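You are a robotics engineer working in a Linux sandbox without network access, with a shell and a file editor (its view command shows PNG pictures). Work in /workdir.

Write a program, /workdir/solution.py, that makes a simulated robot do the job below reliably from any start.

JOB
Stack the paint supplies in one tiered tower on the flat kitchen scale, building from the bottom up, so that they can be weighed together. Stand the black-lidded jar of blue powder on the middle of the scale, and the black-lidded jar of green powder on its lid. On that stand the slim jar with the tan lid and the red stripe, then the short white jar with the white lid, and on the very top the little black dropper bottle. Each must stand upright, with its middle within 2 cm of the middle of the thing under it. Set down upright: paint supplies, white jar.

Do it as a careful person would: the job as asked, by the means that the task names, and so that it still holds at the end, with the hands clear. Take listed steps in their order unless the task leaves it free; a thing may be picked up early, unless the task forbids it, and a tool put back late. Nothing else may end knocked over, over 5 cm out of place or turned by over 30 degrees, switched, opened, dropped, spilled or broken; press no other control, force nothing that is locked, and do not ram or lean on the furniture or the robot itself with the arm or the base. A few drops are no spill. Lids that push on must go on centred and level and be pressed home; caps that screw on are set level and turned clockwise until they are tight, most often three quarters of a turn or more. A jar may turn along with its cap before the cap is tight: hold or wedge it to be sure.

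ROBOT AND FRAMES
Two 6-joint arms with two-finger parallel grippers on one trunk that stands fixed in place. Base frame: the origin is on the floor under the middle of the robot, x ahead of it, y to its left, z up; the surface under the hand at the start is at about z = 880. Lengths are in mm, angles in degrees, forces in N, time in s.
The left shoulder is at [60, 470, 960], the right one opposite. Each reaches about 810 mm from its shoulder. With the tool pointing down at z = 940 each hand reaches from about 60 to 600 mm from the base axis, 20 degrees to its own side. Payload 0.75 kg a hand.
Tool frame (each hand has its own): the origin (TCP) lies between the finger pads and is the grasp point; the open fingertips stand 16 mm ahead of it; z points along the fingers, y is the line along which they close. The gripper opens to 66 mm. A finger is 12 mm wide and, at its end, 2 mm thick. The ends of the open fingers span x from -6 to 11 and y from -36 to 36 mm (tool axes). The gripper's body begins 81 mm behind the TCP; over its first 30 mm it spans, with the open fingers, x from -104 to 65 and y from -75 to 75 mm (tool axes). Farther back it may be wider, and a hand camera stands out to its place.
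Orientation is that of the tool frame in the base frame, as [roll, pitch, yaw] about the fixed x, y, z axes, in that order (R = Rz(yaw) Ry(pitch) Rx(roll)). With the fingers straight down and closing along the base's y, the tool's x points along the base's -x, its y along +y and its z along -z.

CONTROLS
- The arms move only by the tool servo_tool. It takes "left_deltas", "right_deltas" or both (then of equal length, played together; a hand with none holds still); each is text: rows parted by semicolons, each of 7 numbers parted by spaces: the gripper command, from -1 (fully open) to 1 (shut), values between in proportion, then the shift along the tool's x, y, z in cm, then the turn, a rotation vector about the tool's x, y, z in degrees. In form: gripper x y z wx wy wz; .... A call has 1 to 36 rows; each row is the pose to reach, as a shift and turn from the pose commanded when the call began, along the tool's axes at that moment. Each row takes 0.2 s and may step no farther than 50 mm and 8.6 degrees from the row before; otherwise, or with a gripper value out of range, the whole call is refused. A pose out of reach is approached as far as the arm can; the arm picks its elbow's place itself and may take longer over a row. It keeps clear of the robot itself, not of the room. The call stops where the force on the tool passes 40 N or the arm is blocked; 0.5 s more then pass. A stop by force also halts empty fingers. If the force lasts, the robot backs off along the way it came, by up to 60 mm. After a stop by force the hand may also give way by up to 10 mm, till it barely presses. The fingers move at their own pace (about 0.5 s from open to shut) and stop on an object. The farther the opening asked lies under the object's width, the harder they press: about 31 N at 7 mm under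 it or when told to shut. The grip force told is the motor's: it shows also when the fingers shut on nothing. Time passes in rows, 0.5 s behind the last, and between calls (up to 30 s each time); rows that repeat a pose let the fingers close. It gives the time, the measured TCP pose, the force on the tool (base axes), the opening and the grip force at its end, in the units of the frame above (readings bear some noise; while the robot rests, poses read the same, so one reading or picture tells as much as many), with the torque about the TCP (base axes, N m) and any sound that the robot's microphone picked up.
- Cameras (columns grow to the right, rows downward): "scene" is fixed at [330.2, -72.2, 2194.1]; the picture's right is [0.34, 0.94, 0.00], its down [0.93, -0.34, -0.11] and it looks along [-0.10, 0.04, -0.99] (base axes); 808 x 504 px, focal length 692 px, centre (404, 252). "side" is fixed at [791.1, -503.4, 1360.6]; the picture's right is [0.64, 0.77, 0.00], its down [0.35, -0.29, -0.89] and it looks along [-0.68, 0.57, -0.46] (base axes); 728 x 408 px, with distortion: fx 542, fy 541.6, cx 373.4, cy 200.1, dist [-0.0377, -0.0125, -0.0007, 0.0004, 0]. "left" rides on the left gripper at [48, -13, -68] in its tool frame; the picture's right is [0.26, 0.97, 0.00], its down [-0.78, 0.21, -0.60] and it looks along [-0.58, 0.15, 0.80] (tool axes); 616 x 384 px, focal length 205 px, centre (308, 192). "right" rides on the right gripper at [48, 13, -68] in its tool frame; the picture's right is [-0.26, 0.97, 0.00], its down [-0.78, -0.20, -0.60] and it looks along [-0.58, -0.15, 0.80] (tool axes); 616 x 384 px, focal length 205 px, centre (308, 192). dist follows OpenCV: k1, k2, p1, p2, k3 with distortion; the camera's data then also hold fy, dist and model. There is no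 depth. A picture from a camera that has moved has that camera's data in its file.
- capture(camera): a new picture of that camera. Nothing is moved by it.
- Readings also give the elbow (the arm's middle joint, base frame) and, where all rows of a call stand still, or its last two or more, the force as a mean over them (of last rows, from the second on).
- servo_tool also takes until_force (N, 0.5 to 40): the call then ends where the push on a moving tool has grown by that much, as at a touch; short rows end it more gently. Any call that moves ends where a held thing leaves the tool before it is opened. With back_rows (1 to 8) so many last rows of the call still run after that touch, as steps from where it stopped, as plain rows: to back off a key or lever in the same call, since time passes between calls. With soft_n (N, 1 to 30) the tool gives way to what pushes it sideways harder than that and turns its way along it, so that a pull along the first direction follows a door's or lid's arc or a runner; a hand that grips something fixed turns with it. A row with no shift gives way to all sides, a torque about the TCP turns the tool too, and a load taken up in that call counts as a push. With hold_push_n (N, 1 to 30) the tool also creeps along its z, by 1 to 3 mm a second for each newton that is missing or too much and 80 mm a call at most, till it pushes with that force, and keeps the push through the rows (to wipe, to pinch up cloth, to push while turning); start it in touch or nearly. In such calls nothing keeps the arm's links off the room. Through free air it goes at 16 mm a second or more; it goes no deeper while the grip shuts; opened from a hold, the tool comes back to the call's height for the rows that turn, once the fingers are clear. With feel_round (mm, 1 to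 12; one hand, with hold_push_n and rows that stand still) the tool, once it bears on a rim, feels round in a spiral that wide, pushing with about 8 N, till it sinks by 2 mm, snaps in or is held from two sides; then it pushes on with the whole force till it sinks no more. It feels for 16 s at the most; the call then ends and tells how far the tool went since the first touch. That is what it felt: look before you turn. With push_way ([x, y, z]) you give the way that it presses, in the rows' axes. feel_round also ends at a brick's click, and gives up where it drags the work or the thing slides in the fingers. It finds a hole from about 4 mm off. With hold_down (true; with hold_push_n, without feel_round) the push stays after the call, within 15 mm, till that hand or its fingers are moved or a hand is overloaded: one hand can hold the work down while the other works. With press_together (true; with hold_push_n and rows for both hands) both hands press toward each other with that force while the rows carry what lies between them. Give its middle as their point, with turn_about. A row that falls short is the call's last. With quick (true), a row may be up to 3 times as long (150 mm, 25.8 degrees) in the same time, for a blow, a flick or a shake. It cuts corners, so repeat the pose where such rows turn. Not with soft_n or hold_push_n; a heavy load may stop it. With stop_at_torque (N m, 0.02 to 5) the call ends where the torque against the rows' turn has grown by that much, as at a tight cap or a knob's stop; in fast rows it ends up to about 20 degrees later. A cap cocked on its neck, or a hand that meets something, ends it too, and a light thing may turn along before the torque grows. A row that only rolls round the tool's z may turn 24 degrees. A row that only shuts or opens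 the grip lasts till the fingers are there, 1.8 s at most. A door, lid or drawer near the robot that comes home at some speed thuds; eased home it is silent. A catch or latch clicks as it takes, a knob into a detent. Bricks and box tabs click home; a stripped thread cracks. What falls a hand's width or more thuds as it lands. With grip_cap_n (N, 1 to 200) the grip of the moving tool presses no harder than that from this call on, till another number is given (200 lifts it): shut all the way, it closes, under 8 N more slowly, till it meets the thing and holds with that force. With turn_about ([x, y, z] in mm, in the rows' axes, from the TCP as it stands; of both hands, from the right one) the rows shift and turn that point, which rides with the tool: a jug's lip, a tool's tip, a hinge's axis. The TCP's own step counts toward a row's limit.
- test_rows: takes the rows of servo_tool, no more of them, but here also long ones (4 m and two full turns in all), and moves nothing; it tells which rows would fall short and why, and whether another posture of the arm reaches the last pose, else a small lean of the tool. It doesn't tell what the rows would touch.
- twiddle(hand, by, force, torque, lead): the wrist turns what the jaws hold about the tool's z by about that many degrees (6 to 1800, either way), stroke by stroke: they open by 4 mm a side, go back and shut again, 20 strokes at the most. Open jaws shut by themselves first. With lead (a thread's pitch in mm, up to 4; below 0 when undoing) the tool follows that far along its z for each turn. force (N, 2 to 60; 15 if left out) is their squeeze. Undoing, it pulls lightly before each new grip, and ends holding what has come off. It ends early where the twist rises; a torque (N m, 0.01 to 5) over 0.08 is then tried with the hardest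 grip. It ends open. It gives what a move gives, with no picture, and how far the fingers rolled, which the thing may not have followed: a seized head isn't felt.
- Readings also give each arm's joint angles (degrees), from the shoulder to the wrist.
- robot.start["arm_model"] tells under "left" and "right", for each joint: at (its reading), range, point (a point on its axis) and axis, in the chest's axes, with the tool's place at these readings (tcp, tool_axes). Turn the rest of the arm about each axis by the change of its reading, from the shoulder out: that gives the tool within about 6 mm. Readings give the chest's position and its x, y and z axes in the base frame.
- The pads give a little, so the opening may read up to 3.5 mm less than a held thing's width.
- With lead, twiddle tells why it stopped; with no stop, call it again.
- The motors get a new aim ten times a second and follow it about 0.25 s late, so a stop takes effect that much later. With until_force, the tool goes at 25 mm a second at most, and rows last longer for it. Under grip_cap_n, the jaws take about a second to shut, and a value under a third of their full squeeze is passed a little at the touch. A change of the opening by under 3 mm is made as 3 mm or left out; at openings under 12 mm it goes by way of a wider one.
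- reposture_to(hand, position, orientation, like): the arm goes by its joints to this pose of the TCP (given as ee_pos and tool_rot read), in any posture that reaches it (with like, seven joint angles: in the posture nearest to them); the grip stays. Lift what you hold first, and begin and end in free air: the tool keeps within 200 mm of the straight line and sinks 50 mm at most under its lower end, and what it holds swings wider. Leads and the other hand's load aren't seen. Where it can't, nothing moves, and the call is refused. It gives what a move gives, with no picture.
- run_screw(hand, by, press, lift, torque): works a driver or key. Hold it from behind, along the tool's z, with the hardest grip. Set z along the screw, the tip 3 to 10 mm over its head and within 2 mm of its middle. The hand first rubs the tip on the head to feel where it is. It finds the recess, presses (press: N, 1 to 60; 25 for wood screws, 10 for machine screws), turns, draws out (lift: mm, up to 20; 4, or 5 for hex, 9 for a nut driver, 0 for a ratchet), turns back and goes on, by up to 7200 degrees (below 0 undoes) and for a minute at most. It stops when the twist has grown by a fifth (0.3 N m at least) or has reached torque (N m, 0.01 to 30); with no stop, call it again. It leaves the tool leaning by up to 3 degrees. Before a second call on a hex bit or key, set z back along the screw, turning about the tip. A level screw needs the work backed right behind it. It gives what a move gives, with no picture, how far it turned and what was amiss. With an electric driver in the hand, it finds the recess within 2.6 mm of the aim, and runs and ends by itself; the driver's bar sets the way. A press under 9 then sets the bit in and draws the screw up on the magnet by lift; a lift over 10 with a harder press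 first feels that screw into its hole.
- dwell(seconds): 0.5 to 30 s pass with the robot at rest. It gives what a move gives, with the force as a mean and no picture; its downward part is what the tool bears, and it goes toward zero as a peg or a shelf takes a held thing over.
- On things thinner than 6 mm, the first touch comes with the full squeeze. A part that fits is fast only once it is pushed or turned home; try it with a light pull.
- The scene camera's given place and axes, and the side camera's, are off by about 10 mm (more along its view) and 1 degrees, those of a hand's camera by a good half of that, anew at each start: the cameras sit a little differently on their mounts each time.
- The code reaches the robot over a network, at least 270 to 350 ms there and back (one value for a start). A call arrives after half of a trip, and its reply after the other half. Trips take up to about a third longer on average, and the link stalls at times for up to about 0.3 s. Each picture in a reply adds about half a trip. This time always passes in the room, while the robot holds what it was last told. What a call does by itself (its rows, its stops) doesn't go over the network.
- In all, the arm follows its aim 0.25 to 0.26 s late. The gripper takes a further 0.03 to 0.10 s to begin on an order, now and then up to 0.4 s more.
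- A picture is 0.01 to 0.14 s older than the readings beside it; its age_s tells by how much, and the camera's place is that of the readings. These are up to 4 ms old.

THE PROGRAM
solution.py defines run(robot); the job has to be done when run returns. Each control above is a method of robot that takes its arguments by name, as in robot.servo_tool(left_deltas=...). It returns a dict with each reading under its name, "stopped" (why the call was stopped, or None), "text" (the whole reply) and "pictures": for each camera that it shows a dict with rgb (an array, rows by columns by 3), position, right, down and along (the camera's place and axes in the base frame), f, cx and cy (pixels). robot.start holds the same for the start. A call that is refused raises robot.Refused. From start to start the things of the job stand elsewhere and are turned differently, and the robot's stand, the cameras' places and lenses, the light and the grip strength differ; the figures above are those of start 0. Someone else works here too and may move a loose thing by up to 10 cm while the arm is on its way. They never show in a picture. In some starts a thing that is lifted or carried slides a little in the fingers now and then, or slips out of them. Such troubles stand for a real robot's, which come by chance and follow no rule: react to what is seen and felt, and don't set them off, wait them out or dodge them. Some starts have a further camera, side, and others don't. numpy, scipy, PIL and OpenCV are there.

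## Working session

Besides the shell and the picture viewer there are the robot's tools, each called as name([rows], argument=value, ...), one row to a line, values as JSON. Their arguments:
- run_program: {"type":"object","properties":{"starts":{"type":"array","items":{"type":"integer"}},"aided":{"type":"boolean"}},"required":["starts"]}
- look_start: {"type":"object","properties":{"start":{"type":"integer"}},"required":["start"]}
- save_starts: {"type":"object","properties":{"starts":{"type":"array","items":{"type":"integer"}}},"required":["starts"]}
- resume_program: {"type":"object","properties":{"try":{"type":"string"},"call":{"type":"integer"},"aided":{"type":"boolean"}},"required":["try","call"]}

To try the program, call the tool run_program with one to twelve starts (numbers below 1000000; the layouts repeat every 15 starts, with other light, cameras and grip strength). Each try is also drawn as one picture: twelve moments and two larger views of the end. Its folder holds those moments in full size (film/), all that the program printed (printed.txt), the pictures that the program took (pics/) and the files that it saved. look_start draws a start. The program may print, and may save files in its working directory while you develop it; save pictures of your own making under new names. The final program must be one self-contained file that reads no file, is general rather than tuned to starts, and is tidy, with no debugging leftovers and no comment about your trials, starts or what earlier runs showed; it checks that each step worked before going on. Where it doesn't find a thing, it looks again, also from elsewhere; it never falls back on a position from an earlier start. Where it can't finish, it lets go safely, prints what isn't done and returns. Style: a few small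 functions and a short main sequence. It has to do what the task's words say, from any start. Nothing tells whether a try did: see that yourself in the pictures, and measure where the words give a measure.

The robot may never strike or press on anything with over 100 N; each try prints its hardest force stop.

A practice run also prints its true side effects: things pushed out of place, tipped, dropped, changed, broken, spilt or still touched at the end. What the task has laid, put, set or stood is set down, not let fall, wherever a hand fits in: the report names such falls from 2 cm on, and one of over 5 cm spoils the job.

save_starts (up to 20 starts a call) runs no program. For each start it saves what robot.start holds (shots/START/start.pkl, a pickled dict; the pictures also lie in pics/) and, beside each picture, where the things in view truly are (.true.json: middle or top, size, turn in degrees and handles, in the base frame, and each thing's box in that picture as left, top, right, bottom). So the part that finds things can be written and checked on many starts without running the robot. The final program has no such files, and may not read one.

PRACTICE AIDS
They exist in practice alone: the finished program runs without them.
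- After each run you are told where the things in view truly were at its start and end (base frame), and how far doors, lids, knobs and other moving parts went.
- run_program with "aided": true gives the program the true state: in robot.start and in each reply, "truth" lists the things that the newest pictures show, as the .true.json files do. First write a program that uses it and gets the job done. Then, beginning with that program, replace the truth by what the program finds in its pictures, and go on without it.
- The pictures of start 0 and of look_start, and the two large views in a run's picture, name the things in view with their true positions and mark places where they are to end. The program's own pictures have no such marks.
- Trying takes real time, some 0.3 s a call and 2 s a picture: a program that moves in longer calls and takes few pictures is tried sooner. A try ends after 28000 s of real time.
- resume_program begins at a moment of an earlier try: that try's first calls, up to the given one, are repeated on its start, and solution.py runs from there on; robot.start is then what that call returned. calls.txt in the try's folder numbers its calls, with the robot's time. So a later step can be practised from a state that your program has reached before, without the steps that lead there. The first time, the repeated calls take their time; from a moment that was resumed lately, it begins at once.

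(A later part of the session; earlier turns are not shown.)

```bash
cd /workdir && sed -n 1,420p dev/main.py
```

```text
"""Stack the paint supplies into one tower on the kitchen scale.

Things are found by their outlines. Each sighting also refines how far the arms and the cameras
are off, so that the hands can be steered to true places. Units are mm; poses are 4x4 matrices.
"""
from collections import namedtuple
from itertools import product

import cv2
import numpy as np
from numpy.linalg import inv, norm
from scipy.spatial.transform import Rotation

TABLE = 880.0
UP = np.array([0, 0, 1.0])


class Setback(Exception):
    """A step did not work out."""


# ---------------------------------------------------------------- poses

def rigid(rotation=np.eye(3), position=(0, 0, 0)):
    pose = np.eye(4)
    pose[:3, :3], pose[:3, 3] = rotation, position
    return pose


def upright(position, azimuth=0):
    return rigid(Rotation.from_rotvec(UP * azimuth).as_matrix(), position)


def shifted(pose, shift):
    return rigid(pose[:3, :3], pose[:3, 3] + shift)


def nudged(pose, step):
    """The pose turned about its own origin by step[:3] (radians) and shifted by step[3:]."""
    return rigid(Rotation.from_rotvec(step[:3]).as_matrix() @ pose[:3, :3], pose[:3, 3] + step[3:])


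def difference(pose, origin):
    """The step that takes origin to pose."""
    turn = Rotation.from_matrix(pose[:3, :3] @ origin[:3, :3].T).as_rotvec()
    return np.r_[turn, pose[:3, 3] - origin[:3, 3]]


def carry(pose, points):
    return np.asarray(points, float) @ pose[:3, :3].T + pose[:3, 3]


def spread(degrees, millimetres):
    """Standard deviations of a step."""
    return np.r_[np.radians(degrees) * np.ones(3), millimetres * np.ones(3)]


def linearise(function, values):
    """A pose that depends on some values, and the step it takes per unit of each."""
    pose = function(values)
    return pose, np.column_stack([difference(function(values + d), pose) for d in np.eye(len(values)) * 1e-5]) / 1e-5


# ---------------------------------------------------------------- the things

CIRCLE = np.array([(np.cos(a), np.sin(a)) for a in (np.arange(48) + 0.5) * np.pi / 24])
Part = namedtuple("Part", "points dark samples")
Shape = namedtuple("Shape", "parts height radius grips half", defaults=((), (0, 0)))


def lathe(profile, dark=False, samples=60, half=(0, 0)):
    """A convex part from (height, radius) pairs; half stretches it into a rounded box."""
    rings = [np.c_[CIRCLE * r + np.sign(CIRCLE) * half, np.full(len(CIRCLE), z)] for z, r in profile]
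    return Part(np.vstack(rings), dark, samples)


# Parts are listed from the top down, the heights to grip at from the best down.
POWDER = Shape([lathe([(71.5, 23.4), (88.7, 23.5), (89.3, 22.8)], dark=True),
                lathe([(30, 28), (54, 28), (60, 26.3), (68, 21.5)], samples=50),
                lathe([(3.5, 25.3), (5, 25.8), (31, 25.8)], samples=50)], 89, 28, (44, 79))
PIGMENT = Shape([lathe([(73, 18), (85.6, 18), (86.2, 17.4)]),
                 lathe([(28, 20), (58, 20), (71, 15)], samples=50),
                 lathe([(3, 17.5), (4.5, 18), (29, 18)], samples=50)], 86, 20, (46, 78))
GLITTER = Shape([lathe([(24.5, 17.6), (36.5, 17.6), (37, 17)]),
                 lathe([(0, 18), (2, 19.5), (6, 19.5), (12, 18.4), (22, 15.8)], samples=50)],
                37, 19.5, (26, 31))
DROPPER = Shape([lathe([(49, 4), (58.5, 2.8)], True, 12), lathe([(40, 8.8), (49, 8.8)], True, 30),
                 lathe([(34, 6.3), (40, 6.3)], True, 8),
                 lathe([(0, 10.2), (1, 10.9), (30, 10.9), (34.5, 7)], True)], 58, 11, (26, 31, 43))
SCALE = Shape([lathe([(15, 20), (18, 20)], samples=160, half=(65, 90))], 18, 20, half=(65, 90))


class Thing:
    def __init__(self, name, shape):
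        self.name, self.shape = name, shape
        self.guess = self.slot = self.under = None


def distance(shape, points):
    """How far points, given in the thing's own axes, lie outside it."""
    sideways = norm(np.maximum(abs(points[..., :2]) - shape.half, 0), axis=-1) - shape.radius
    return np.maximum(sideways, abs(points[..., 2] - shape.height / 2) - shape.height / 2)


# ---------------------------------------------------------------- outlines in pictures

def sample(image, pixels):
    flat = pixels.reshape(-1, pixels.shape[-2], 2).astype(np.float32)
    return cv2.remap(image, flat, None, cv2.INTER_LINEAR).reshape(pixels.shape[:-1] + image.shape[2:])


def edge_maps(rgb):
    """Per pixel: the direction in which it gets brighter, and the doubled direction of any edge."""
    smooth = cv2.GaussianBlur(rgb, (0, 0), 0.9)
    gx, gy = (cv2.Sobel(smooth, cv2.CV_32F, *order) / 8 for order in ((1, 0), (0, 1)))
    energy = (gx * gx + gy * gy).mean(2) + 12
    return np.dstack([gx.mean(2) / np.sqrt(energy), gy.mean(2) / np.sqrt(energy),
                      (gx * gx - gy * gy).mean(2) / energy, 2 * (gx * gy).mean(2) / energy])


def edge_template(normals, dark):
    """What edge_maps holds on an outline with these outward normals."""
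    x, y = normals.T
    return np.c_[x * dark, y * dark, (x * x - y * y) * ~dark, 2 * x * y * ~dark].astype(np.float32)


class View:
    """A picture, with a mask of the pixels that the fingers and their load leave free."""

    def __init__(self, picture):
        self.rgb = np.asarray(picture["rgb"], np.float32)
        self.focal, self.centre = picture["f"], np.array([picture["cx"], picture["cy"]]) - 0.5
        axes = np.column_stack([picture[key] for key in ("right", "down", "along")])
        self.told = rigid(Rotation.from_matrix(axes).as_matrix(), picture["position"])
        self.smooth, self.edges = cv2.GaussianBlur(self.rgb, (0, 0), 0.7), edge_maps(self.rgb)
        self.free = np.pad(np.ones(np.subtract(self.rgb.shape[:2], 6), np.float32), 3)

    def project(self, points):
        return points[..., :2] / np.maximum(points[..., 2:], 5) * self.focal + self.centre

    def motion(self, pose, points, normals):
        """How far each outline point moves along its normal with a step of the pose."""
        slope = np.c_[normals, -(normals * points[:, :2]).sum(1) / points[:, 2]] * self.focal / points[:, 2:]
        return np.c_[np.cross(points - pose[:3, 3], slope), slope]


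def cover(mask, pixels):
    hull = cv2.convexHull(np.clip(pixels, -3000, 3000).round().astype(np.int32))
    cv2.fillConvexPoly(mask, hull, 0)
    cv2.polylines(mask, [hull], True, 0, 4)


def cover_thing(view, mask, shape, pose):
    for part in shape.parts:
        cover(mask, view.project(carry(pose, part.points)))


def silhouette(view, shape, pose):
    """Points (camera axes), their normals in the picture and their darkness along a thing's outline."""
    found, hulls = [], [carry(pose, part.points) for part in shape.parts]
    hulls = [h[cv2.convexHull(view.project(h).astype(np.float32), returnPoints=False)[:, 0]] for h in hulls]
    for index, (hull, part) in enumerate(zip(hulls, shape.parts)):
        loop = np.vstack([hull, hull[:1]])
        sides = np.diff(view.project(loop), axis=0)
        lengths = norm(sides, axis=1) + 1e-9
        places = np.interp((np.arange(part.samples) + 0.5) / part.samples * lengths.sum(),
                           np.r_[0, lengths.cumsum()], np.arange(len(loop)))
        side = places.astype(int)
        points = loop[side] + (places - side)[:, None] * (loop[side + 1] - loop[side])
        normals = sides[side, ::-1] * [1, -1] / lengths[side, None]
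        keep = np.ones(part.samples, bool)
        for other, rim in enumerate(hulls):
            if other != index and (index > 0 or shape.parts[other].dark):
                rim = view.project(rim).astype(np.float32)
                keep &= np.array([cv2.pointPolygonTest(rim, tuple(p), True) < -0.7 for p in view.project(points)])
        found.append((points[keep], normals[keep], np.full(keep.sum(), part.dark)))
    return [np.concatenate(column) for column in zip(*found)]


def coarse_fit(view, free, outline, pose, covariance):
    """Try a grid of poses within the covariance and return the one that lies best on edges."""
    points, normals, dark = outline(pose)
    variances, directions = np.linalg.eigh(covariance)
    root = directions * np.sqrt(np.maximum(variances, 0))
    _, reach, modes = np.linalg.svd(view.motion(pose, points, normals) @ root, full_matrices=False)
    counts = 3.3 * reach / np.sqrt(len(points))
    while np.prod(2 * np.round(counts) + 1) > 30000:
        counts /= 1.15
    grid = np.stack(np.meshgrid(*[np.arange(-n, n + 1) * 3.3 / max(n, 1) for n in np.round(counts)]), -1)
    grid = grid[(grid ** 2).sum(-1) < 14]
    steps = grid @ modes @ root.T
    turns = Rotation.from_rotvec(steps[:, :3]).as_matrix().transpose(0, 2, 1)
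    moved = (points - pose[:3, 3]) @ turns + (pose[:3, 3] + steps[:, 3:])[:, None]
    found = sample(view.edges * free[..., None], view.project(moved))
    score = np.einsum("knc,nc->k", found, edge_template(normals, dark)) / len(points)
    return nudged(pose, steps[np.argmax(score - 0.006 * (grid ** 2).sum(1))])


def nearest_edges(view, pixels, normals, dark, reach):
    """For each outline point the distance to the best edge along its normal, and how clear that is."""
    offsets = np.arange(-reach, reach + 0.01, 0.125)
    line = pixels[:, None] + offsets[:, None] * normals[:, None]
    rise = sample(view.smooth, line + 0.6 * normals[:, None]) - sample(view.smooth, line - 0.6 * normals[:, None])
    strength = np.where(dark[:, None], rise.mean(2), np.sqrt((rise ** 2).mean(2)))
    peak = np.zeros(strength.shape, bool)
    peak[:, 1:-1] = (strength[:, 1:-1] >= strength[:, :-2]) & (strength[:, 1:-1] > strength[:, 2:])
    best = np.argmax(peak * np.sqrt(np.maximum(strength, 0)) * np.exp(-0.5 * (offsets / reach) ** 2), axis=1)
    rows = np.arange(len(pixels))
    clear = (sample(view.edges, line[rows, best]) * edge_template(normals, dark)).sum(1)
    return offsets[best], np.clip(clear, 0, 1) * peak[rows, best]


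def fit(view, free, outline, expected, covariance):
    """Fit an outline to the picture: its pose, the information on it, and the share of it on edges."""
    pose = coarse_fit(view, free, outline, expected, covariance)
    for reach in (4, 3, 3, 2, 2, 2):
        points, normals, dark = outline(pose)
        pixels = view.project(points)
        visible = sample(free, pixels) > 0.99
        miss, clear = nearest_edges(view, pixels, normals, dark, reach)
        weight = visible * clear / (1 + (miss / (0.35 * reach)) ** 2)
        motion = view.motion(pose, points, normals)
        information = 1.5 * motion.T @ (motion * weight[:, None])
        pull = 1.5 * covariance @ motion.T @ (weight * miss) - difference(pose, expected)
        pose = nudged(pose, np.linalg.solve(np.eye(6) + covariance @ information, pull))
    return pose, information, weight.sum() / max(visible.sum(), 45)


FINGER = np.array([(13.8, 15.4, -15), (7.4, 2.2, 16), (7.4, 0.2, 16), (-2.5, 0.2, 16), (-17, 4.2, -25)])


def finger_corners(opening, pose):
    return [carry(pose, (FINGER + [0, opening / 2, 0]) * [1, side, 1]) for side in (-1, 1)]


def finger_outline(view, opening, pose):
    points, normals = [], []
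    for side, corners in zip((-1, 1), finger_corners(opening, pose)):
        for a, b, count in ((0, 1, 16), (2, 3, 6), (3, 4, 16)):
            points.append(np.linspace(corners[a], corners[b], count + 2)[1:-1])
            along = side * (view.project(corners[b]) - view.project(corners[a]))
            normals.append(np.tile([-along[1], along[0]] / norm(along), (count, 1)))
    return np.vstack(points), np.vstack(normals), np.ones(76, bool)


def cover_fingers(view, opening, pose):
    for corners in finger_corners(opening, pose):
        a, b, c, d, e = view.project(corners)
        cover(view.free, np.array([b + (a - b) * 8, b, c, d, d + (e - d) * 8]))


# ---------------------------------------------------------------- what is known

class Estimate:
    """Robust least squares over all sightings, for the things' places and the robot's errors."""

    def __init__(self):
        self.sigma, self.values, self.covariance, self.sightings = np.zeros(0), np.zeros(0), None, []

    def unknowns(self, sigma):
        """Add unknowns with these standard deviations and return their slot."""
        self.sigma, self.values = np.r_[self.sigma, sigma], np.r_[self.values, np.zeros(len(sigma))]
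        self.solve()
        return np.arange(len(self.sigma) - len(sigma), len(self.sigma))

    def add(self, slot, slope, information, miss):
        """Take in a sighting and tell how badly it disagrees with the others."""
        information = information @ inv(np.eye(6) + np.diag(spread(0.6, 0.6) ** 2) @ information)
        self.sightings.append((slot, slope, information, miss + slope @ self.values[slot]))
        return self.solve()

    def solve(self):
        misfit = 0
        for tolerance in (200, 20, 6, 6):
            normal, pull = np.diag(1 / self.sigma ** 2), np.zeros(len(self.sigma))
            for slot, slope, information, seen in self.sightings:
                miss = seen - slope @ self.values[slot]
                misfit = miss @ information @ miss
                weighted = slope.T @ information / (1 + misfit / tolerance)
                normal[np.ix_(slot, slot)] += weighted @ slope
                pull[slot] += weighted @ seen
            self.covariance = inv(normal)
            self.values = self.covariance @ pull
        return misfit


class World:
    def __init__(self):
        self.estimate = Estimate()
        self.scale = Thing("kitchen scale", SCALE)
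        self.supplies = [Thing("blue powder jar", POWDER), Thing("green powder jar", POWDER),
                         Thing("slim jar", PIGMENT), Thing("white jar", GLITTER), Thing("dropper bottle", DROPPER)]
        self.things = self.supplies + [self.scale]

    def known(self):
        return [thing for thing in self.things if thing.guess is not None]

    def put(self, thing, pose, doubt):
        thing.guess = pose
        thing.slot = self.estimate.unknowns(spread([0.2, 0.2, 3], np.array([doubt, doubt, 0.3])))

    def forget(self, thing):
        thing.guess = thing.under = None

    def pose(self, thing):
        return nudged(thing.guess, self.estimate.values[thing.slot])

    def top(self, thing):
        return self.pose(thing)[:3, 3] + UP * thing.shape.height

    def unhidden(self, view, thing):
        """The view's free pixels without those on things in front of this one."""
        free, camera = view.free.copy(), view.place(self.estimate.values[view.slot])
        away = norm(self.top(thing) - camera[:3, 3]) + 1000 * (thing is self.scale)
        for other in self.known():
            if other not in (thing, self.scale) and norm(self.top(other) - camera[:3, 3]) < away:
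                cover_thing(view, free, other.shape, inv(camera) @ self.pose(other))
        return free

    def sight(self, view, thing):
        """Evidence for the thing being where it is expected: below zero against, zero if the view cannot tell."""
        slot = np.r_[view.slot, thing.slot]
        expected, slope = linearise(lambda v: inv(view.place(v[:-6])) @ nudged(thing.guess, v[-6:]),
                                    self.estimate.values[slot])
        if carry(expected, thing.shape.parts[0].points)[:, 2].min() < 25 or norm(expected[:3, 3]) > view.range:
            return 0
        free = self.unhidden(view, thing)
        if sample(free, view.project(silhouette(view, thing.shape, expected)[0])).sum() < 40:
            return 0
        covariance = 2 * slope @ self.estimate.covariance[np.ix_(slot, slot)] @ slope.T + np.diag(spread(0.5, 1.5) ** 2)
        pose, information, support = fit(view, free, lambda p: silhouette(view, thing.shape, p), expected, covariance)
        if support > 0.33:
            self.estimate.add(slot, slope, information, difference(pose, expected))
        return support - 0.3

    def look(self, camera):
        view = camera.capture()
        return {thing: self.sight(view, thing) for thing in self.known()}


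# ---------------------------------------------------------------- the robot

class Overhead:
    def __init__(self, robot, estimate):
        self.robot, self.slot = robot, estimate.unknowns(spread(0.8, 12))

    def capture(self):
        view = View(self.robot.capture(camera="scene")["pictures"]["scene"])
        view.slot, view.range, view.place = self.slot, np.inf, lambda errors: nudged(view.told, errors)
        return view


class Arm:
    """Steers one arm by its joints, making up for their offsets, sag and friction."""
    JOINTS = [0, 1, 3, 4, 5, 6]
    FRICTION = np.radians([0.1, 0.2, 0.5, 0.15, 0.3, 0.15])
    DRAWN_IN = np.radians([-58, 128, 0, 74, 0])

    def __init__(self, robot, side, estimate):
        self.robot, self.side, self.estimate, self.squeeze = robot, side, estimate, -1
        model, chest = robot.start["arm_model"][side], np.array(robot.start["chest position"])
        self.zero, self.axes = np.radians(model["at"])[self.JOINTS], np.array(model["axis"])[self.JOINTS]
        self.pivots, self.limits = np.array(model["point"])[self.JOINTS] + chest, np.radians(model["range"])[self.JOINTS]
        self.home = rigid(Rotation.from_matrix(np.transpose(model["tool_axes"])).as_matrix(), model["tcp"] + chest)
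        self.shoulder = self.pivots[1]
        # The unknowns are the tool's offset, each joint's offset, and how far three joints sag.
        self.slot = estimate.unknowns(np.r_[spread(0.5, 2), np.radians([0.7, 1, 1.2, 2.5, 2, 2.5, 0.7, 0.7, 0.7])])
        self.note(robot.start)
        self.aim, self.lead = self.joints, np.zeros(6)

    def forward(self, joints):
        """The tool's pose at these joint angles, and its step per radian of each."""
        pose, axes, pivots = np.eye(4), [], []
        turns = Rotation.from_rotvec(self.axes * (joints - self.zero)[:, None]).as_matrix()
        for axis, pivot, turn in zip(self.axes, self.pivots, turns):
            axes.append(pose[:3, :3] @ axis)
            pivots.append(carry(pose, pivot))
            pose = pose @ rigid(turn, pivot - turn @ pivot)
        pose = pose @ self.home
        return pose, np.c_[axes, np.cross(axes, pose[:3, 3] - pivots)].T

    def inverse(self, target, start):
        """Joint angles for a pose; a nearly straight wrist is not rolled far for little gain."""
        joints, weight, damping = start, np.repeat([150, 1], 3), np.diag([1, 1, 1, 100, 1, 1])
        for _ in range(30):
            pose, slope = self.forward(joints)
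            slope, miss = weight[:, None] * slope, weight * difference(target, pose)
            step = np.linalg.solve(slope.T @ slope + damping, slope.T @ miss + damping @ (start - joints))
            joints = joints + step / max(1, abs(step).max() / 0.3)
            if abs(step).max() < 1e-3:
                break
        return joints

    def note(self, reply):
        turn = Rotation.from_euler("xyz", reply[f"{self.side}_tool_rot"], degrees=True).as_matrix()
        self.joints = self.inverse(rigid(turn, reply[f"{self.side}_ee_pos"]),
                                   np.radians(reply[f"{self.side}_joint angles"])[self.JOINTS])
        self.opening = reply[f"{self.side}_opening"]

    def errors(self):
        return self.estimate.values[self.slot]

    def bent(self, errors):
        """The joints' true angles."""
        lever = self.forward(self.joints)[1][5] / 300
        return self.joints + errors[6:12] + lever * np.r_[0, errors[12:14], 0, errors[14], 0]

    def pose(self, errors=None):
        """The tool's true pose."""
        errors = self.errors() if errors is None else errors
        return self.forward(self.bent(errors))[0] @ nudged(np.eye(4), errors[:6])

    def bearing(self, point):
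        return np.arctan2(point[1] - self.shoulder[1], point[0] - self.shoulder[0])

    def joints_for(self, target, start=None):
        """True joint angles for a pose: next to the given ones, or else with the wrist little rolled."""
        if start is None:
            facing = self.bearing(target[:3, 3]) * self.axes[0, 2]
            start = self.joints_for(target, np.r_[facing, np.radians([0, 100, 0, 60, 0])])
```

```bash
cd /workdir && sed -n '421,$p' dev/main.py
```

```text
        return self.inverse(target @ inv(nudged(np.eye(4), self.errors()[:6])), start)

    def twist(self, joints):
        """A cost for a rolled forearm; infinite near a joint's limit."""
        within = (joints > self.limits[:, 0] + 0.15) & (joints < self.limits[:, 1] - 0.15)
        return 2 * joints[3] ** 2 if within.all() else np.inf

    def lead_for(self, joints, sense):
        """How far the aim must lie from joints that move in this sense; the shoulder's share grows with its load."""
        lever = -self.forward(joints)[1][5, 1]
        return self.FRICTION * sense + np.eye(6)[1] * np.radians(lever * (0.0014 * sense[1] - 0.0033))

    def drive(self, path):
        """Follow a path of joint changes."""
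        senses = np.clip(np.diff(path, axis=0, prepend=0) / np.radians(0.04), -1, 1)
        leads = np.array([self.lead_for(self.joints + change, sense) for change, sense in zip(path, senses)])
        aims = self.aim + path + leads - self.lead
        origin = inv(self.forward(self.aim)[0])
        steps = [difference(origin @ self.forward(aim)[0], np.eye(4)) for aim in aims]
        rows = [np.r_[self.squeeze, step[3:] / 10, np.degrees(step[:3])] for step in steps]
        text = ";".join(" ".join(f"{value:.4f}" for value in row) for row in rows)
        reply = self.robot.servo_tool(**{f"{self.side}_deltas": text})
        self.note(reply)
        self.aim, self.lead = aims[-1], leads[-1]
        if reply["stopped"] or "out of reach" in reply["text"]:
            self.aim, self.lead = self.joints, np.zeros(6)
            raise Setback(f"the {self.side} hand's move ended early: {reply['stopped'] or 'out of reach'}")

    def swing(self, joints):
        """Go straight to these true joint angles, easing in and out."""
        change = joints - self.bent(self.errors())
        self.slot = np.r_[self.estimate.unknowns(spread(0.5, 2)), self.slot[6:]]
        count = min(int(np.degrees(abs(change).max()) / 3) + 6, 36)
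        self.drive(np.outer(np.sin(np.arange(1, count + 1) / count * np.pi / 2) ** 2, change))

    def glide(self, target, pace=15):
        """Go in a straight line, by about pace mm a row."""
        pose, path = self.pose(), [self.bent(self.errors())]
        step = difference(target, pose)
        count = min(int(max(norm(step[3:]) / pace, np.degrees(norm(step[:3])) / 3)) + 1, 36)
        for share in np.arange(1, count + 1) / count:
            path.append(self.joints_for(nudged(pose, share * step), path[-1]))
        self.drive(np.array(path[1:]) - path[0])

    def reach(self, target, tolerance, pace=15):
        for _ in range(4):
            self.glide(target, pace)
            miss = difference(target, self.pose())
            if norm(miss[3:]) < tolerance and np.degrees(norm(miss[:3])) < 1.5 * tolerance:
                return
        if norm(miss[3:]) > tolerance + 4:
            raise Setback(f"the {self.side} hand did not get to its place")

    def grip(self, squeeze):
        self.squeeze = squeeze
        self.drive(np.zeros((3, 6)))

    def rest(self, turn=0):
        """A pose over the arm's own base, from which its camera overlooks the table."""
        return self.forward(np.r_[np.radians(48 + turn), self.DRAWN_IN])[0]

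    def reset(self):
        """Go to rest by an absolute command, after which the aim is known exactly."""
        pose, before = self.rest(), self.joints
        self.note(self.robot.reposture_to(
            hand=self.side, position=pose[:3, 3].tolist(), like=[48, -58, 0, 128, 0, 74, 0],
            orientation=Rotation.from_matrix(pose[:3, :3]).as_euler("xyz", degrees=True).tolist()))
        self.aim = self.inverse(pose, self.joints)
        self.lead = self.aim - self.joints


class Hand(Arm):
    """An arm with its camera and what it holds."""

    def __init__(self, robot, side, estimate):
        super().__init__(robot, side, estimate)
        self.load = self.held = None
        view = View(robot.start["pictures"][side])
        self.told_mount = inv(view.told) @ self.forward(self.joints)[0]
        self.mount = fit(view, view.free, lambda pose: finger_outline(view, self.opening, pose), self.told_mount,
                         np.diag(spread(0.35, 6) ** 2))[0]

    def capture(self):
        view = View(self.robot.capture(camera=self.side)["pictures"][self.side])
        self.joints = self.inverse(view.told @ self.told_mount, self.joints)
        view.slot, view.range, view.place = self.slot, 650, lambda errors: self.pose(errors) @ inv(self.mount)
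        cover_fingers(view, self.opening, self.mount)
        if self.load:
            self.check_hold(view)
            cover_thing(view, view.free, self.load.shape, self.mount @ self.held)
        return view

    def holds(self):
        return self.load is not None and self.opening > self.load.shape.radius

    def check_hold(self, view):
        """Make sure that the load is still between the fingers, and follow it if it slides."""
        if not self.holds():
            raise Setback(f"the {self.load.name} is not in the hand")
        expected, slope = linearise(lambda v: self.mount @ nudged(np.eye(4), v) @ self.held, np.zeros(6))
        covariance = slope @ np.diag(spread([1, 4, 1], np.array([4, 0.7, 4])) ** 2) @ slope.T
        pose, _, support = fit(view, view.free, lambda p: silhouette(view, self.load.shape, p), expected, covariance)
        if support > 0.3:
            self.held = inv(self.mount) @ pose

    def foot(self):
        return (self.pose() @ self.held)[:3, 3]


# ---------------------------------------------------------------- planning

def block(x, y, z):
    """Points that fill a box."""
    return np.array(list(product(*(np.linspace(a, b, int(abs(b - a) / 14) + 2) for a, b in (x, y, z)))))


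def gripper(side):
    """Points on the open gripper, its camera and the wrist, in the tool's axes."""
    finger = np.vstack([block((-3, 8), (33, 36), (4, 16)), block((-13, 13), (34, 46), (-16, -6)),
                        block((-22, 22), (38, 60), (-70, -30))])
    half = np.vstack([finger, block((-25, 25), (0, 75), (-111, -81)), block((-30, 30), (0, 35), (-230, -125)),
                      block((-104, -35), (0, 25), (-115, -70))])
    camera = block((30, 65), (-15, 40), (-111, -81)) * [1, -1 if side == "left" else 1, 1]
    return np.vstack([half, half * [1, -1, 1], camera])


GRIPPER = {side: gripper(side) for side in ("left", "right")}
Plan = namedtuple("Plan", "cost hand thing grasp spot", defaults=(np.inf, None, None, None, None))


def grasps(hand, shape, pose):
    """Poses of the tool in a thing's axes, each with how far it is from the handiest one."""
    lying = abs(pose[2, 2]) < 0.5
    ahead = -UP if lying else (pose[:3, 3] - hand.shoulder) * [1, 1, 0]
    heading = np.arctan2(*(ahead @ pose[:3, :3])[1::-1])
    short = max(21 - shape.radius, 0) * lying
    for (rank, height), tilt, turn in product(enumerate(shape.grips), range(15, 65, 5), range(-60, 61, 10)):
        tool = rigid(Rotation.from_euler("y", 90 + tilt, degrees=True).as_matrix(), (-short, 0, height))
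        cost = 1.5 * rank + abs(turn) / 20 + ((tilt - (25 if lying else 48)) / 20) ** 2
        yield cost, upright((0, 0, 0), heading + np.radians(turn)) @ tool


def hovering(tool, up):
    """The tool's pose above a grasp and a little back from it."""
    return shifted(tool, up * (UP - 0.55 * tool[:3, 2] * [1, 1, 0]))


def holding(hand, held, spot, back=0, up=0):
    """The tool's pose that stands a thing, held like this, on a spot or back from it and above it."""
    tool = inv(held)
    facing = upright((-back, 0, up), np.arctan2(tool[0, 1], tool[1, 1]))
    return upright(spot, hand.bearing(spot)) @ facing @ tool


def beside(hand, held, spot, origin):
    """Where a held thing leaves the view of the spot free, on the side that it comes from."""
    turn = np.copysign(125 / norm(spot - hand.shoulder), hand.bearing(origin) - hand.bearing(spot))
    aside = carry(upright(hand.shoulder, turn), spot - hand.shoulder)
    return holding(hand, held, aside, 80, 35 + max(0, TABLE + 90 - spot[2]))


def between(poses):
    return [nudged(a, t * difference(b, a)) for a, b in zip(poses, poses[1:]) for t in (0, 0.3, 0.6)] + poses[-1:]


def posture(hand, pose):
    """How far the arm is stretched at this pose, and its wrist and elbow."""
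    wrist = pose[:3, 3] - 200 * pose[:3, 2]
    stretch = norm(wrist - hand.shoulder)
    along = (wrist - hand.shoulder) / stretch
    across = UP - along * along[2]
    return stretch, wrist, (wrist + hand.shoulder) / 2 + across / norm(across) * np.sqrt(max(303 ** 2 - stretch ** 2 / 4, 0))


def crowding(world, hand, poses, thing=None, held=None):
    """A cost for coming near the table or any thing but this one, which may be held; infinite for touching."""
    body = GRIPPER[hand.side]
    if thing and held is not None:
        body = np.vstack([body] + [carry(held, part.points[::5]) for part in thing.shape.parts])
    points = np.vstack([carry(pose, body) for pose in poses])
    forearm = np.vstack([np.linspace(*posture(hand, pose)[1:], 12) for pose in poses])
    gaps = [points[:, 2].min() - TABLE]
    for other in world.known():
        if other is not thing:
            inward = inv(world.pose(other))
            gaps.append(min(distance(other.shape, carry(inward, points)).min(),
                            distance(other.shape, carry(inward, forearm)).min() - 35))
    return sum(np.inf if gap < 3 else (12 / gap) ** 2 for gap in gaps)


def strain(hand, poses):
    """A cost for an arm that is nearly stretched out; infinite out of reach or too near the shoulder."""
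    cost = 0
    for pose in poses:
        stretch, wrist, _ = posture(hand, pose)
        if not 130 < stretch < 597 or (wrist - hand.shoulder)[:2] @ (pose[:3, 3] - hand.shoulder)[:2] < 6000:
            return np.inf
        cost = max(cost, (max(stretch - 560, 0) / 15) ** 2)
    return cost


def route(world, hand, start, goal, thing=None, held=None):
    """The cost and the stops of the best way between joint angles: direct, or with the arm drawn in."""
    def cost(stops):
        path = np.vstack([np.linspace(a, b, int(abs(b - a).max() / 0.04) + 2) for a, b in zip([start] + stops, stops)])
        return len(stops) - 1 + 3 * crowding(world, hand, [hand.forward(joints)[0] for joints in path], thing, held)

    first, second = (np.r_[joints[0], hand.DRAWN_IN] for joints in (start, goal))
    ways = [first, second, goal], [first, goal], [second, goal], [goal]
    return min(zip(map(cost, ways), ways), key=lambda way: way[0])


def delivery(world, hand, thing, held, spot, origin):
    """The cost of standing a thing, held like this, on the spot."""
    coming = [beside(hand, held, spot, origin), holding(hand, held, spot, up=22)]
    leaving = [holding(hand, held, spot), holding(hand, held, spot, 80, 25)]
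    cost = strain(hand, coming + leaving)
    if cost < np.inf:
        cost += max(crowding(world, hand, between(coming), thing, held), crowding(world, hand, between(leaving), thing))
    return cost


def choose(world, hands, thing, pose, spot):
    """The hand and the grasp that get the thing from this pose to the spot with most room to spare."""
    best, foot, deliveries = Plan(), pose[:3, 3], {}
    options = [Plan(cost + norm(foot - hand.shoulder) / 80, hand, thing, grasp, spot)
               for hand in hands for cost, grasp in grasps(hand, thing.shape, pose)]
    for plan in sorted(options, key=lambda option: option.cost):
        hand, taking = plan.hand, [hovering(pose @ plan.grasp, up) for up in (130, 50, 0)]
        cost = plan.cost + strain(hand, taking)
        if cost < best.cost:
            kind = hand, *plan.grasp[2, 2:].round(3)
            if kind not in deliveries:
                deliveries[kind] = delivery(world, hand, thing, inv(plan.grasp), spot, foot)
            cost += deliveries[kind]
        if cost < best.cost:
            cost += crowding(world, hand, between(taking), thing)
        if cost < best.cost:
            high, held = hand.joints_for(taking[0]), inv(plan.grasp)
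            cost += max(hand.twist(high), hand.twist(hand.joints_for(taking[-1])))
        if cost < best.cost:
            cost += route(world, hand, hand.joints_for(hand.rest()), high)[0]
            cost += route(world, hand, high, hand.joints_for(beside(hand, held, spot, foot)), thing, held)[0]
        if cost < best.cost:
            best = plan._replace(cost=cost)
    return best


def free_spots(world, near):
    """Places on the table in front of the robot with room round them, the nearest first."""
    spots = np.array(list(product(range(240, 441, 40), range(-320, 321, 40), [TABLE])))
    for thing in world.known():
        spots = spots[distance(thing.shape, carry(inv(world.pose(thing)), spots + 10 * UP)) > 65]
    return sorted(spots, key=lambda spot: norm(spot - near))


def plan_move(world, hands, thing, goal):
    """A move that takes the thing to the goal, or else to a place from where a second move will."""
    pose = world.pose(thing)
    best = choose(world, hands, thing, pose, goal)
    for spot in free_spots(world, (150, 0, TABLE))[:12]:
        if best.cost > 22:
            first = choose(world, hands, thing, pose, spot)
            if first.cost < best.cost:
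                cost = first.cost + choose(world, hands, thing, upright(spot), goal).cost
                best = first._replace(cost=cost) if cost < best.cost else best
    if best.hand is None:
        raise Setback(f"no hand can get the {thing.name} to its place")
    return best


# ---------------------------------------------------------------- finding things

def find(world, view, thing):
    raise NotImplementedError


def survey(world, overhead, hands):
    """Make sure of where every thing stands."""
    view = overhead.capture()
    for thing in world.known():
        if world.sight(view, thing) is False and not thing.under:
            world.forget(thing)
    for thing in world.things:
        if thing.guess is None:
            find(world, view, thing)
    for hand in hands:
        world.look(hand)


# ---------------------------------------------------------------- the steps

def travel(world, hand, target):
    for joints in route(world, hand, hand.bent(hand.errors()), hand.joints_for(target), hand.load, hand.held)[1]:
        hand.swing(joints)


def pick(world, plan):
    """Close in on the thing, looking at it on the way, take it and lift it."""
    hand, thing = plan.hand, plan.thing
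    travel(world, hand, hovering(world.pose(thing) @ plan.grasp, 130))
    for up, tolerance in ((75, 5), (40, 2.5), (18, 1.5), (0, 1.5)):
        if world.look(hand)[thing] is False:
            world.forget(thing)
            raise Setback(f"the {thing.name} is not where it was")
        hand.reach(hovering(world.pose(thing) @ plan.grasp, up), tolerance, pace=5 + up / 7)
    hand.grip(1)
    taken = hand.pose()
    hand.load, hand.held = thing, inv(taken) @ world.pose(thing)
    hand.held[1, 3] -= carry(hand.held, UP * plan.grasp[2, 3])[1]
    world.forget(thing)
    for pose in (shifted(taken, 30 * UP), hovering(taken, 130)):
        hand.glide(pose, pace=10)
        hand.capture()


def set_down(world, hand, spot):
    """Lower the load onto the spot until it sinks no more, let go and draw back."""
    for up, tolerance in ((22, 4), (6, 2)):
        hand.reach(holding(hand, hand.held, spot, up=up), tolerance, pace=4 + up / 2)
        hand.capture()
    stalls = 0
    for _ in range(8):
        height = hand.foot()[2]
        hand.glide(shifted(hand.pose(), -2.5 * UP), pace=1.3)
        stalls += height - hand.foot()[2] < 1
        if stalls and hand.foot()[2] < spot[2] + 1.5 * stalls:
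            break
    hand.capture()
    thing, place = hand.load, hand.foot()
    hand.grip(-1)
    hand.load = None
    world.put(thing, upright((*place[:2], spot[2])), 2)
    hand.glide(holding(hand, hand.held, place, 80, 25), pace=8)
    if world.look(hand)[thing] is False:
        world.forget(thing)
        raise Setback(f"the {thing.name} does not stand where it was set")


def stack(world, hands, thing, under):
    goal, origin = world.top(under), world.pose(thing)[:3, 3]
    plan = plan_move(world, hands, thing, goal)
    hand = plan.hand
    pick(world, plan)
    travel(world, hand, beside(hand, hand.held, plan.spot, origin))
    world.look(hand)
    set_down(world, hand, world.top(under) if plan.spot is goal else plan.spot)
    if norm(world.pose(thing)[:3, 3] - world.top(under)) < 10:
        thing.under = under
    travel(world, hand, hand.rest())


def withdraw(world, hand):
    """Back away, stand any load on a free place, and go to rest with open fingers."""
    if not hand.holds():
        hand.load = None
    if norm(hand.pose()[:3, 3] - hand.rest()[:3, 3]) > 40:
        hand.glide(shifted(hand.pose(), 20 * UP - 80 * hand.pose()[:3, 2]), pace=10)
    if hand.load:
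        origin = hand.foot()
        spot = min(free_spots(world, origin), key=lambda spot: norm(spot - hand.shoulder) / 80
                   + delivery(world, hand, hand.load, hand.held, spot, origin))
        travel(world, hand, beside(hand, hand.held, spot, origin))
        set_down(world, hand, spot)
    travel(world, hand, hand.rest())
    hand.grip(-1)
    hand.reset()


def run(robot):
    world = World()
    overhead = Overhead(robot, world.estimate)
    hands = [Hand(robot, side, world.estimate) for side in ("left", "right")]
    for hand in hands:
        hand.reset()
    for _ in range(10):
        survey(world, overhead, hands)
        steps = [step for step in zip(world.supplies, [world.scale] + world.supplies) if not step[0].under]
        if not steps:
            break
        try:
            stack(world, hands, *steps[0])
        except Setback as setback:
            print(setback)
            for hand in hands:
                withdraw(world, hand)
```

```bash
cd /workdir && cat dev/tail.py dev/build.sh dev/replay.py dev/roc.py dev/roc2.py dev/show.py dev/sum.py
```

```text
# ================================================================ development wrapper
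import pickle as _pickle, sys as _sys, traceback as _tb
_LOG = []; _TRUTH = {}; _TXT = []
_NAMES = {"kitchen scale": "kitchen scale", "blue powder jar": "powder paint jar", "green powder jar": "powder paint jar",
          "slim jar": "pigment jar", "white jar": "glitter jar", "dropper bottle": "scent dropper"}
np.set_printoptions(precision=1, suppress=True, linewidth=200)


def _IDX():
    return _LOG[-1][2].get("_i", len(_LOG) - 1) if isinstance(_LOG[-1][2], dict) else len(_LOG) - 1


def _say(*a):
    _TXT.append(f"[{_IDX()}] " + " ".join(str(x) for x in a))


class _Rec:
    def __init__(s, robot):
        s.robot, s.start, s.Refused = robot, robot.start, robot.Refused
        _LOG.append(("start", {}, dict(robot.start)))

    def __getattr__(s, name):
        def call(**kw):
            try:
                r = getattr(s.robot, name)(**kw)
            except s.Refused as e:
                _LOG.append((name, kw, str(e))); _say("REFUSED", name, e); raise
            r = dict(r)
            if r.get("pictures"):
                r["pictures"] = {k: dict(v, rgb=np.asarray(v["rgb"], np.uint8)) for k, v in r["pictures"].items()}
            _LOG.append((name, kw, r))
            if r.get("truth") and r.get("pictures"):
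                _TRUTH["now"] = r["truth"]
            if r.get("stopped"):
                _say("stopped", r["stopped"][:70])
            return r
        return call


def _true(thing, near):
    c = [t for t in _TRUTH.get("now", []) if t["name"] == _NAMES[thing.name]]
    if not c:
        return None
    if near is None:
        t = max(c, key=lambda t: t["centre"][1] * (1 if "blue" in thing.name else -1) - 100 * (t["foot_top_z"][0] - 880))
    else:
        t = min(c, key=lambda t: norm(np.r_[t["centre"][:2], t["foot_top_z"][0]] - near))
    return t


def _err(thing, p):
    t = _true(thing, p)
    return "" if t is None else f"err {p - np.r_[t['centre'][:2], t['foot_top_z'][0]]} tilt {t['tilt']}"


if AIDED:
    def find(world, view, thing):
        t = _true(thing, None)
        if t:
            pose = upright(np.r_[t["centre"][:2], t["foot_top_z"][0]], np.radians(t["yaw"]))
            if t["tilt"] > 30:
                lid = min((l for l in _TRUTH["now"] if l["name"] in ("lid", "dropper cap")), key=lambda l: norm(np.subtract(l["centre"], t["centre"])))
                z = np.subtract(lid["centre"], t["centre"]); z = z / norm(z); y = np.cross(z, -UP); y /= norm(y)
                pose = rigid(np.c_[np.cross(y, z), y, z], t["centre"] - z * {89: 43, 86: 41, 37: 17, 58: 22}[thing.shape.height])
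            world.put(thing, pose, 10)
            world.sight(view, thing)

_fit, _sight, _add, _hold, _choose, _glide, _grip, _run = fit, World.sight, Estimate.add, Hand.check_hold, plan_move, Hand.glide, Hand.grip, run
_LAST = {}; _OUT = {}


def fit(view, *a):
    r = _fit(view, *a); _LAST.update(support=r[2], pose=r[0], expected=a[2])
    px = view.project(a[1](r[0])[0]); _OUT.setdefault(_IDX(), []).append((px, sample(a[0], px) > .99, r[2])); return r


def _add2(self, *a):
    r = _add(self, *a); _LAST["misfit"] = r; return r


def _sight2(self, view, thing):
    _LAST.clear(); r = _sight(self, view, thing)
    if r:
        _say(f"  sight {_LOG[-1][1].get('camera')} {thing.name[:7]} {bool(r > 0)} s={_LAST['support']:.2f} chi={_LAST.get('misfit', -1):.1f} d={norm(_LAST['pose'][:3, 3]):.0f}",
             "miss", difference(_LAST['pose'], _LAST['expected'])[3:], _err(thing, self.pose(thing)[:3, 3]))
    return r


def _hold2(self, view):
    _LAST.clear(); thing = self.load
    try:
        _hold(self, view)
    finally:
        p = self.pose() @ self.held
        _say(f"  hold {thing.name[:7]} open={self.opening} s={_LAST.get('support', -1):.2f} foot", p[:3, 3], "in", self.held[:3, 3], "lean", np.degrees(p[:2, 2]), _err(thing, p[:3, 3]))


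def plan_move(world, hands, thing, goal):
    p = _choose(world, hands, thing, goal); g = p.grasp; T = world.pose(thing) @ g
    _say("PLAN", thing.name, p.hand.side, "cost %.1f height %.0f tilt %.0f" % (p.cost, g[2, 3], -np.degrees(np.arcsin(g[2, 2]))), "q", np.degrees(p.hand.joints_for(T)), "spot", p.spot, "" if p.spot is goal else "RELAY")
    return p


def _glide2(self, target, *a, **k):
    before = difference(target, self.pose()); r = _glide(self, target, *a, **k); m = difference(target, self.pose())
    R = upright((0, 0, 0), np.arctan2(-target[0, 1], target[1, 1]))[:3, :3]
    _say("  glide", before[3:] @ R, "left", m[3:] @ R, np.degrees(m[:3]) @ R, "q", np.degrees(self.joints)[3:], "F", _LOG[-1][2][self.side + "_wrist_force"])
    return r


def _grip2(self, squeeze):
    _grip(self, squeeze); _say("  grip", squeeze, self.opening)


_swing = Hand.swing


def _swing2(self, target):
    _swing(self, target); m = difference(self.forward(target)[0], self.forward(self.bent(self.errors()))[0]); _say("  swing left", m[3:], np.degrees(m[:3]), "q", np.degrees(self.joints))


Hand.swing = _swing2
World.sight, Estimate.add, Hand.check_hold, Hand.glide, Hand.grip = _sight2, _add2, _hold2, _glide2, _grip2
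_print = print


def print(*a):
    _say("PRINT", *a); _print(*a)


def run(robot, save=True):
    rec = _Rec(robot)
    try:
        _run(rec)
        rec.capture(camera="scene")
    except Exception:
        _say(_tb.format_exc()); _print(_tb.format_exc()[-600:])
    if save:
        _pickle.dump(_LOG, open("log.pkl", "wb")); _pickle.dump(_OUT, open("out.pkl", "wb")); open("trace.txt", "w").write("\n".join(_TXT))
#!/bin/bash
cd /workdir
case $1 in
 final) cp dev/main.py solution.py;;
 aided) (cat dev/main.py; echo; echo "AIDED = True"; cat dev/tail.py) > solution.py;;
 *) (cat dev/main.py; echo; echo "AIDED = False"; cat dev/tail.py) > solution.py;;
esac
python -c "import solution; solution.run" && rm -rf __pycache__
import sys,pickle,numpy as np
class End(BaseException): pass
class Fake:
    class Refused(Exception): pass
    def __init__(s,log): s.log=log; s.i=0; s.start=log[0][2]; s.last=s.start
    @staticmethod
    def kind(n,kw):
        if n=='capture': return 'cap'
        if n=='servo_tool':
            v=np.array((kw.get('left_deltas') or kw['right_deltas']).split(';')[-1].split(),float)
            if not v[1:].any(): return 'grip'
        return 'move'
    def __getattr__(s,n):
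        def call(**kw):
            k=s.kind(n,kw); L=s.log
            if k=='move':
                while s.i+1<len(L) and s.kind(*L[s.i+1][:2])=='move':
                    s.i+=1
                    if not isinstance(L[s.i][2],str): s.last=dict(L[s.i][2],_i=s.i)
                return s.last
            while True:
                s.i+=1
                if s.i>=len(L): raise End
                if s.kind(*L[s.i][:2])==k and (k!='cap' or L[s.i][1]==kw): break
            r=dict(L[s.i][2],_i=s.i)
            if k=='grip': s.last=r
            return r
        return call
def load(aided,patch=None):
    src=open('/workdir/dev/main.py').read()
    for a,b in (patch or []):
        assert a in src,a
        src=src.replace(a,b)
    g={'__name__':'sol'}; exec(compile(src+f"\nAIDED={aided}\n"+open('/workdir/dev/tail.py').read(),'sol','exec'),g); return g
def replay(run,aided,patch=None):
    g=load(aided,patch)
    try: g['run'](Fake(pickle.load(open(run+'/log.pkl','rb'))),False)
    except End: pass
    return g
if __name__=='__main__':
    g=replay(sys.argv[1],len(sys.argv)>2)
    open('/tmp/trace.txt','w').write('\n'.join(g['_TXT'])); pickle.dump(g['_OUT'],open(sys.argv[1]+'/out.pkl','wb'))
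"""replay logs; for each sighting record support at the true place and at decoy places"""
import sys,pickle,copy,numpy as np,cv2; sys.path.insert(0,'/workdir/dev')
import replay as RP
rows=[]; rng=np.random.default_rng(0)
for run in sys.argv[2:]:
    g=RP.load(True); W=g['World']; S=W.sight; inv=np.linalg.inv
    def colours(w,view,thing,pose):
        m=np.ones(view.free.shape,np.float32); g['cover_thing'](view,m,thing.shape,pose); m=(m==0)&(w.unhidden(view,thing)>0)
        return view.smooth[m][::max(1,m.sum()//600)]
    def sight(w,view,thing):
        cam=g['_LOG'][-1][1].get('camera'); est=w.estimate
        if not thing.under and thing is not w.scale:
            add=est.add; est.add=lambda *a:0; old=thing.guess
            for _ in range(2):
                a=rng.uniform(0,6.3); d=rng.uniform(40,100)*np.array([np.cos(a),np.sin(a),0]); thing.guess=g['shifted'](old,d)
                if min(np.linalg.norm(w.pose(o)[:2,3]-w.pose(thing)[:2,3]) for o in w.known() if o is not thing)>50:
                    g['_LAST'].clear()
                    if g['_sight'](w,view,thing): rows.append(dict(run=run,i=g['_IDX'](),cam=cam,name=thing.name,pos=False,s=g['_LAST']['support'],d=np.linalg.norm(g['_LAST']['pose'][:3,3]),px=colours(w,view,thing,g['_LAST']['pose']),med=np.median(view.rgb[::4,::4],(0,1))))
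            thing.guess=old; del est.add
        r=S(w,view,thing)
        if r: rows.append(dict(run=run,i=g['_IDX'](),cam=cam,name=thing.name,pos=True,tower=bool(thing.under),s=g['_LAST']['support'],chi=g['_LAST'].get('misfit',-1),d=np.linalg.norm(g['_LAST']['pose'][:3,3]),px=colours(w,view,thing,g['_LAST']['pose']),med=np.median(view.rgb[::4,::4],(0,1))))
        return r
    W.sight=sight
    P=g['plan_move']; 
    try: g['run'](RP.Fake(pickle.load(open(run+'/log.pkl','rb'))),False)
    except RP.End: pass
    open('/tmp/trace_%s.txt'%run.split('/')[-1],'w').write('\n'.join(g['_TXT']))
pickle.dump(rows,open(sys.argv[1],'wb'))
import pickle,numpy as np
R=pickle.load(open('/tmp/roc1.pkl','rb'))+pickle.load(open('/tmp/roc2.pkl','rb'))
q=lambda v,ps:' '.join('%.2f'%x for x in np.percentile(v,ps)) if len(v) else '-'
for n in ('blue','green','slim','white','dropper','kitchen'):
    for lab,f in (('scene',lambda r:r['cam']=='scene'),('near',lambda r:r['cam']!='scene' and r['d']<260),('far',lambda r:r['cam']!='scene' and r['d']>=260)):
        S=[r for r in R if r['name'].startswith(n) and f(r)]; P=[r['s'] for r in S if r['pos'] and not r['tower']]; T=[r['s'] for r in S if r['pos'] and r['tower']]; N=[r['s'] for r in S if not r['pos']]
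        print(f'{n:8}{lab:6} pos n={len(P):3} {q(P,[0,10,50])} | tower n={len(T):3} {q(T,[0,10,50])} | neg n={len(N):3} {q(N,[50,90,100])} | chi',q([r['chi'] for r in S if r['pos']],[50,95,100]))
import sys,pickle,numpy as np,cv2
run=sys.argv[1]; log=pickle.load(open(run+'/log.pkl','rb')); out=pickle.load(open(run+'/out.pkl','rb')); ims=[]
for a in sys.argv[2:]:
    i=int(a.split(':')[0]); cam=log[i][1]['camera']; rgb=log[i][2]['pictures'][cam]['rgb']; O=out.get(i,[])
    h,w=rgb.shape[:2]
    if ':' in a:
        px=O[int(a.split(':')[1])][0]; c=(px.min(0)+px.max(0))/2; z=min(440/(np.ptp(px[:,0])+24),480/(np.ptp(px[:,1])+24)); W,H=480,480
    else: c=np.array([w,h])/2; W,H=(770,480); z=W/w
    sg=1 if cam=='scene' else -1
    A=np.array([[sg*z,0,W/2-sg*z*c[0]],[0,sg*z,H/2-sg*z*c[1]]])
    im=cv2.warpAffine((255*(rgb[...,::-1]/255.)**.75).astype(np.uint8),A,(W,H),flags=cv2.INTER_CUBIC)
    for px,vis,s in O:
        for p,v in zip(px@A[:,:2].T+A[:,2],vis): cv2.circle(im,tuple(int(np.clip(x,-1e5,1e5)*16) for x in p),20,(0,255,0) if v else (0,0,255),-1,cv2.LINE_AA,4)
    cv2.putText(im,a,(5,20),0,.6,(0,255,255),2); ims.append(im)
rows=[[]]
for im in ims:
    if sum(x.shape[1] for x in rows[-1])+im.shape[1]>1930: rows.append([])
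    rows[-1].append(im)
rows=[np.hstack(r) for r in rows]; W=max(r.shape[1] for r in rows)
cv2.imwrite('/workdir/dev/m1.png',np.vstack([np.pad(r,((0,0),(0,W-r.shape[1]),(0,0))) for r in rows]))
"""short summary of runs: plans, prints, final offsets"""
import sys,pickle,numpy as np,glob,re
def final(run):
    L=pickle.load(open(run+'/log.pkl','rb'))
    T=[r['truth'] for n,kw,r in L if isinstance(r,dict) and r.get('truth') and n=='capture']
    return L,T
for run in sys.argv[1:]:
    t=open(run+'/trace.txt').read().split('\n'); print('==',run,len(t))
    for l in t:
        if 'PRINT' in l or 'RELAY' in l or 'Error' in l or 'REFUSED' in l: print('  ',l[:170])
    f=[re.match(r'\[(\d+)\] +sight (\w+) (\w+)',l).groups() for l in t if ' False ' in l]
    print('   false sights:',' '.join(f'{a}{b[0]}:{c[:3]}' for a,b,c in f)[:500])
```

```bash
cd /workdir && export OMP_NUM_THREADS=1 OPENBLAS_NUM_THREADS=1 && cp dev/main.py dev/main_v2.py && sed -i 's/for o in w.known() if o is not thing)>50/for o in w.known() if o is not thing) if len(w.known())>1 else 999)>50/; s/if min(np.linalg.norm(w.pose(o)/if (min(np.linalg.norm(w.pose(o)/' dev/roc.py && sed -n 16p dev/roc.py && (time (python dev/roc.py /tmp/roc1.pkl runs/012_start1 runs/012_start14 runs/012_start2 & python dev/roc.py /tmp/roc2.pkl runs/012_start3 runs/012_start7 runs/012_start9; wait)) 2>&1 | tail -20; python dev/roc2.py
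```

```text
                if (min(np.linalg.norm(w.pose(o)[:2,3]-w.pose(thing)[:2,3]) for o in w.known() if o is not thing) if len(w.known())>1 else 999)>50:
the left hand did not get to its place
the left hand did not get to its place
the left hand did not get to its place
the left hand did not get to its place
the left hand did not get to its place
the left hand did not get to its place
the left hand did not get to its place
the left hand did not get to its place
the left hand did not get to its place
the left hand did not get to its place
the left hand did not get to its place
the left hand did not get to its place
the left hand did not get to its place
the left hand did not get to its place
the left hand did not get to its place
the left hand did not get to its place

real	0m28.037s
user	0m52.636s
sys	0m0.585s
blue    scene  pos n= 30 0.01 0.02 0.07 | tower n=  0 - | neg n= 57 0.07 0.76 0.82 | chi -1.00 1.23 3.53
blue    near   pos n= 25 0.16 0.43 0.67 | tower n=  0 - | neg n= 21 0.16 0.21 0.30 | chi 4.23 22.25 30.90
blue    far    pos n= 41 0.04 0.05 0.08 | tower n=  0 - | neg n= 81 0.12 0.39 0.75 | chi -1.00 1.76 2.59
green   scene  pos n= 30 0.01 0.01 0.07 | tower n=  0 - | neg n= 54 0.07 0.35 0.78 | chi -1.00 0.79 1.32
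green   near   pos n=  0 - | tower n=  0 - | neg n=  0 - | chi -
green   far    pos n= 53 0.05 0.14 0.38 | tower n=  0 - | neg n= 97 0.21 0.42 0.70 | chi 0.21 3.80 5.07
slim    scene  pos n= 30 0.00 0.00 0.06 | tower n=  0 - | neg n= 57 0.05 0.25 0.69 | chi -1.00 1.56 3.53
slim    near   pos n=  0 - | tower n=  0 - | neg n=  0 - | chi -
slim    far    pos n= 41 0.00 0.02 0.19 | tower n=  0 - | neg n= 86 0.11 0.28 0.39 | chi -1.00 4.54 5.88
white   scene  pos n= 30 0.01 0.02 0.45 | tower n=  0 - | neg n= 59 0.06 0.62 0.73 | chi 0.07 0.52 0.59
white   near   pos n=  2 0.56 0.56 0.57 | tower n=  0 - | neg n=  4 0.06 0.08 0.08 | chi 1.63 1.69 1.70
white   far    pos n= 44 0.05 0.06 0.37 | tower n=  0 - | neg n=109 0.12 0.33 0.48 | chi 0.02 1.57 18.27
dropper scene  pos n= 30 0.04 0.07 0.50 | tower n=  0 - | neg n= 52 0.12 0.35 0.88 | chi 0.18 4.79 12.65
dropper near   pos n=  7 0.59 0.59 0.60 | tower n=  0 - | neg n= 12 0.11 0.17 0.21 | chi 6.97 17.04 20.78
dropper far    pos n= 42 0.09 0.19 0.72 | tower n=  0 - | neg n= 70 0.14 0.31 0.38 | chi 1.80 33.08 70.93
kitchen scene  pos n= 30 0.38 0.39 0.54 | tower n=  0 - | neg n=  0 - | chi 2.10 54.62 59.09
kitchen near   pos n=  0 - | tower n=  0 - | neg n=  0 - | chi -
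kitchen far    pos n= 87 0.06 0.32 0.54 | tower n=  0 - | neg n=  0 - | chi 0.96 8.39 38.02
```

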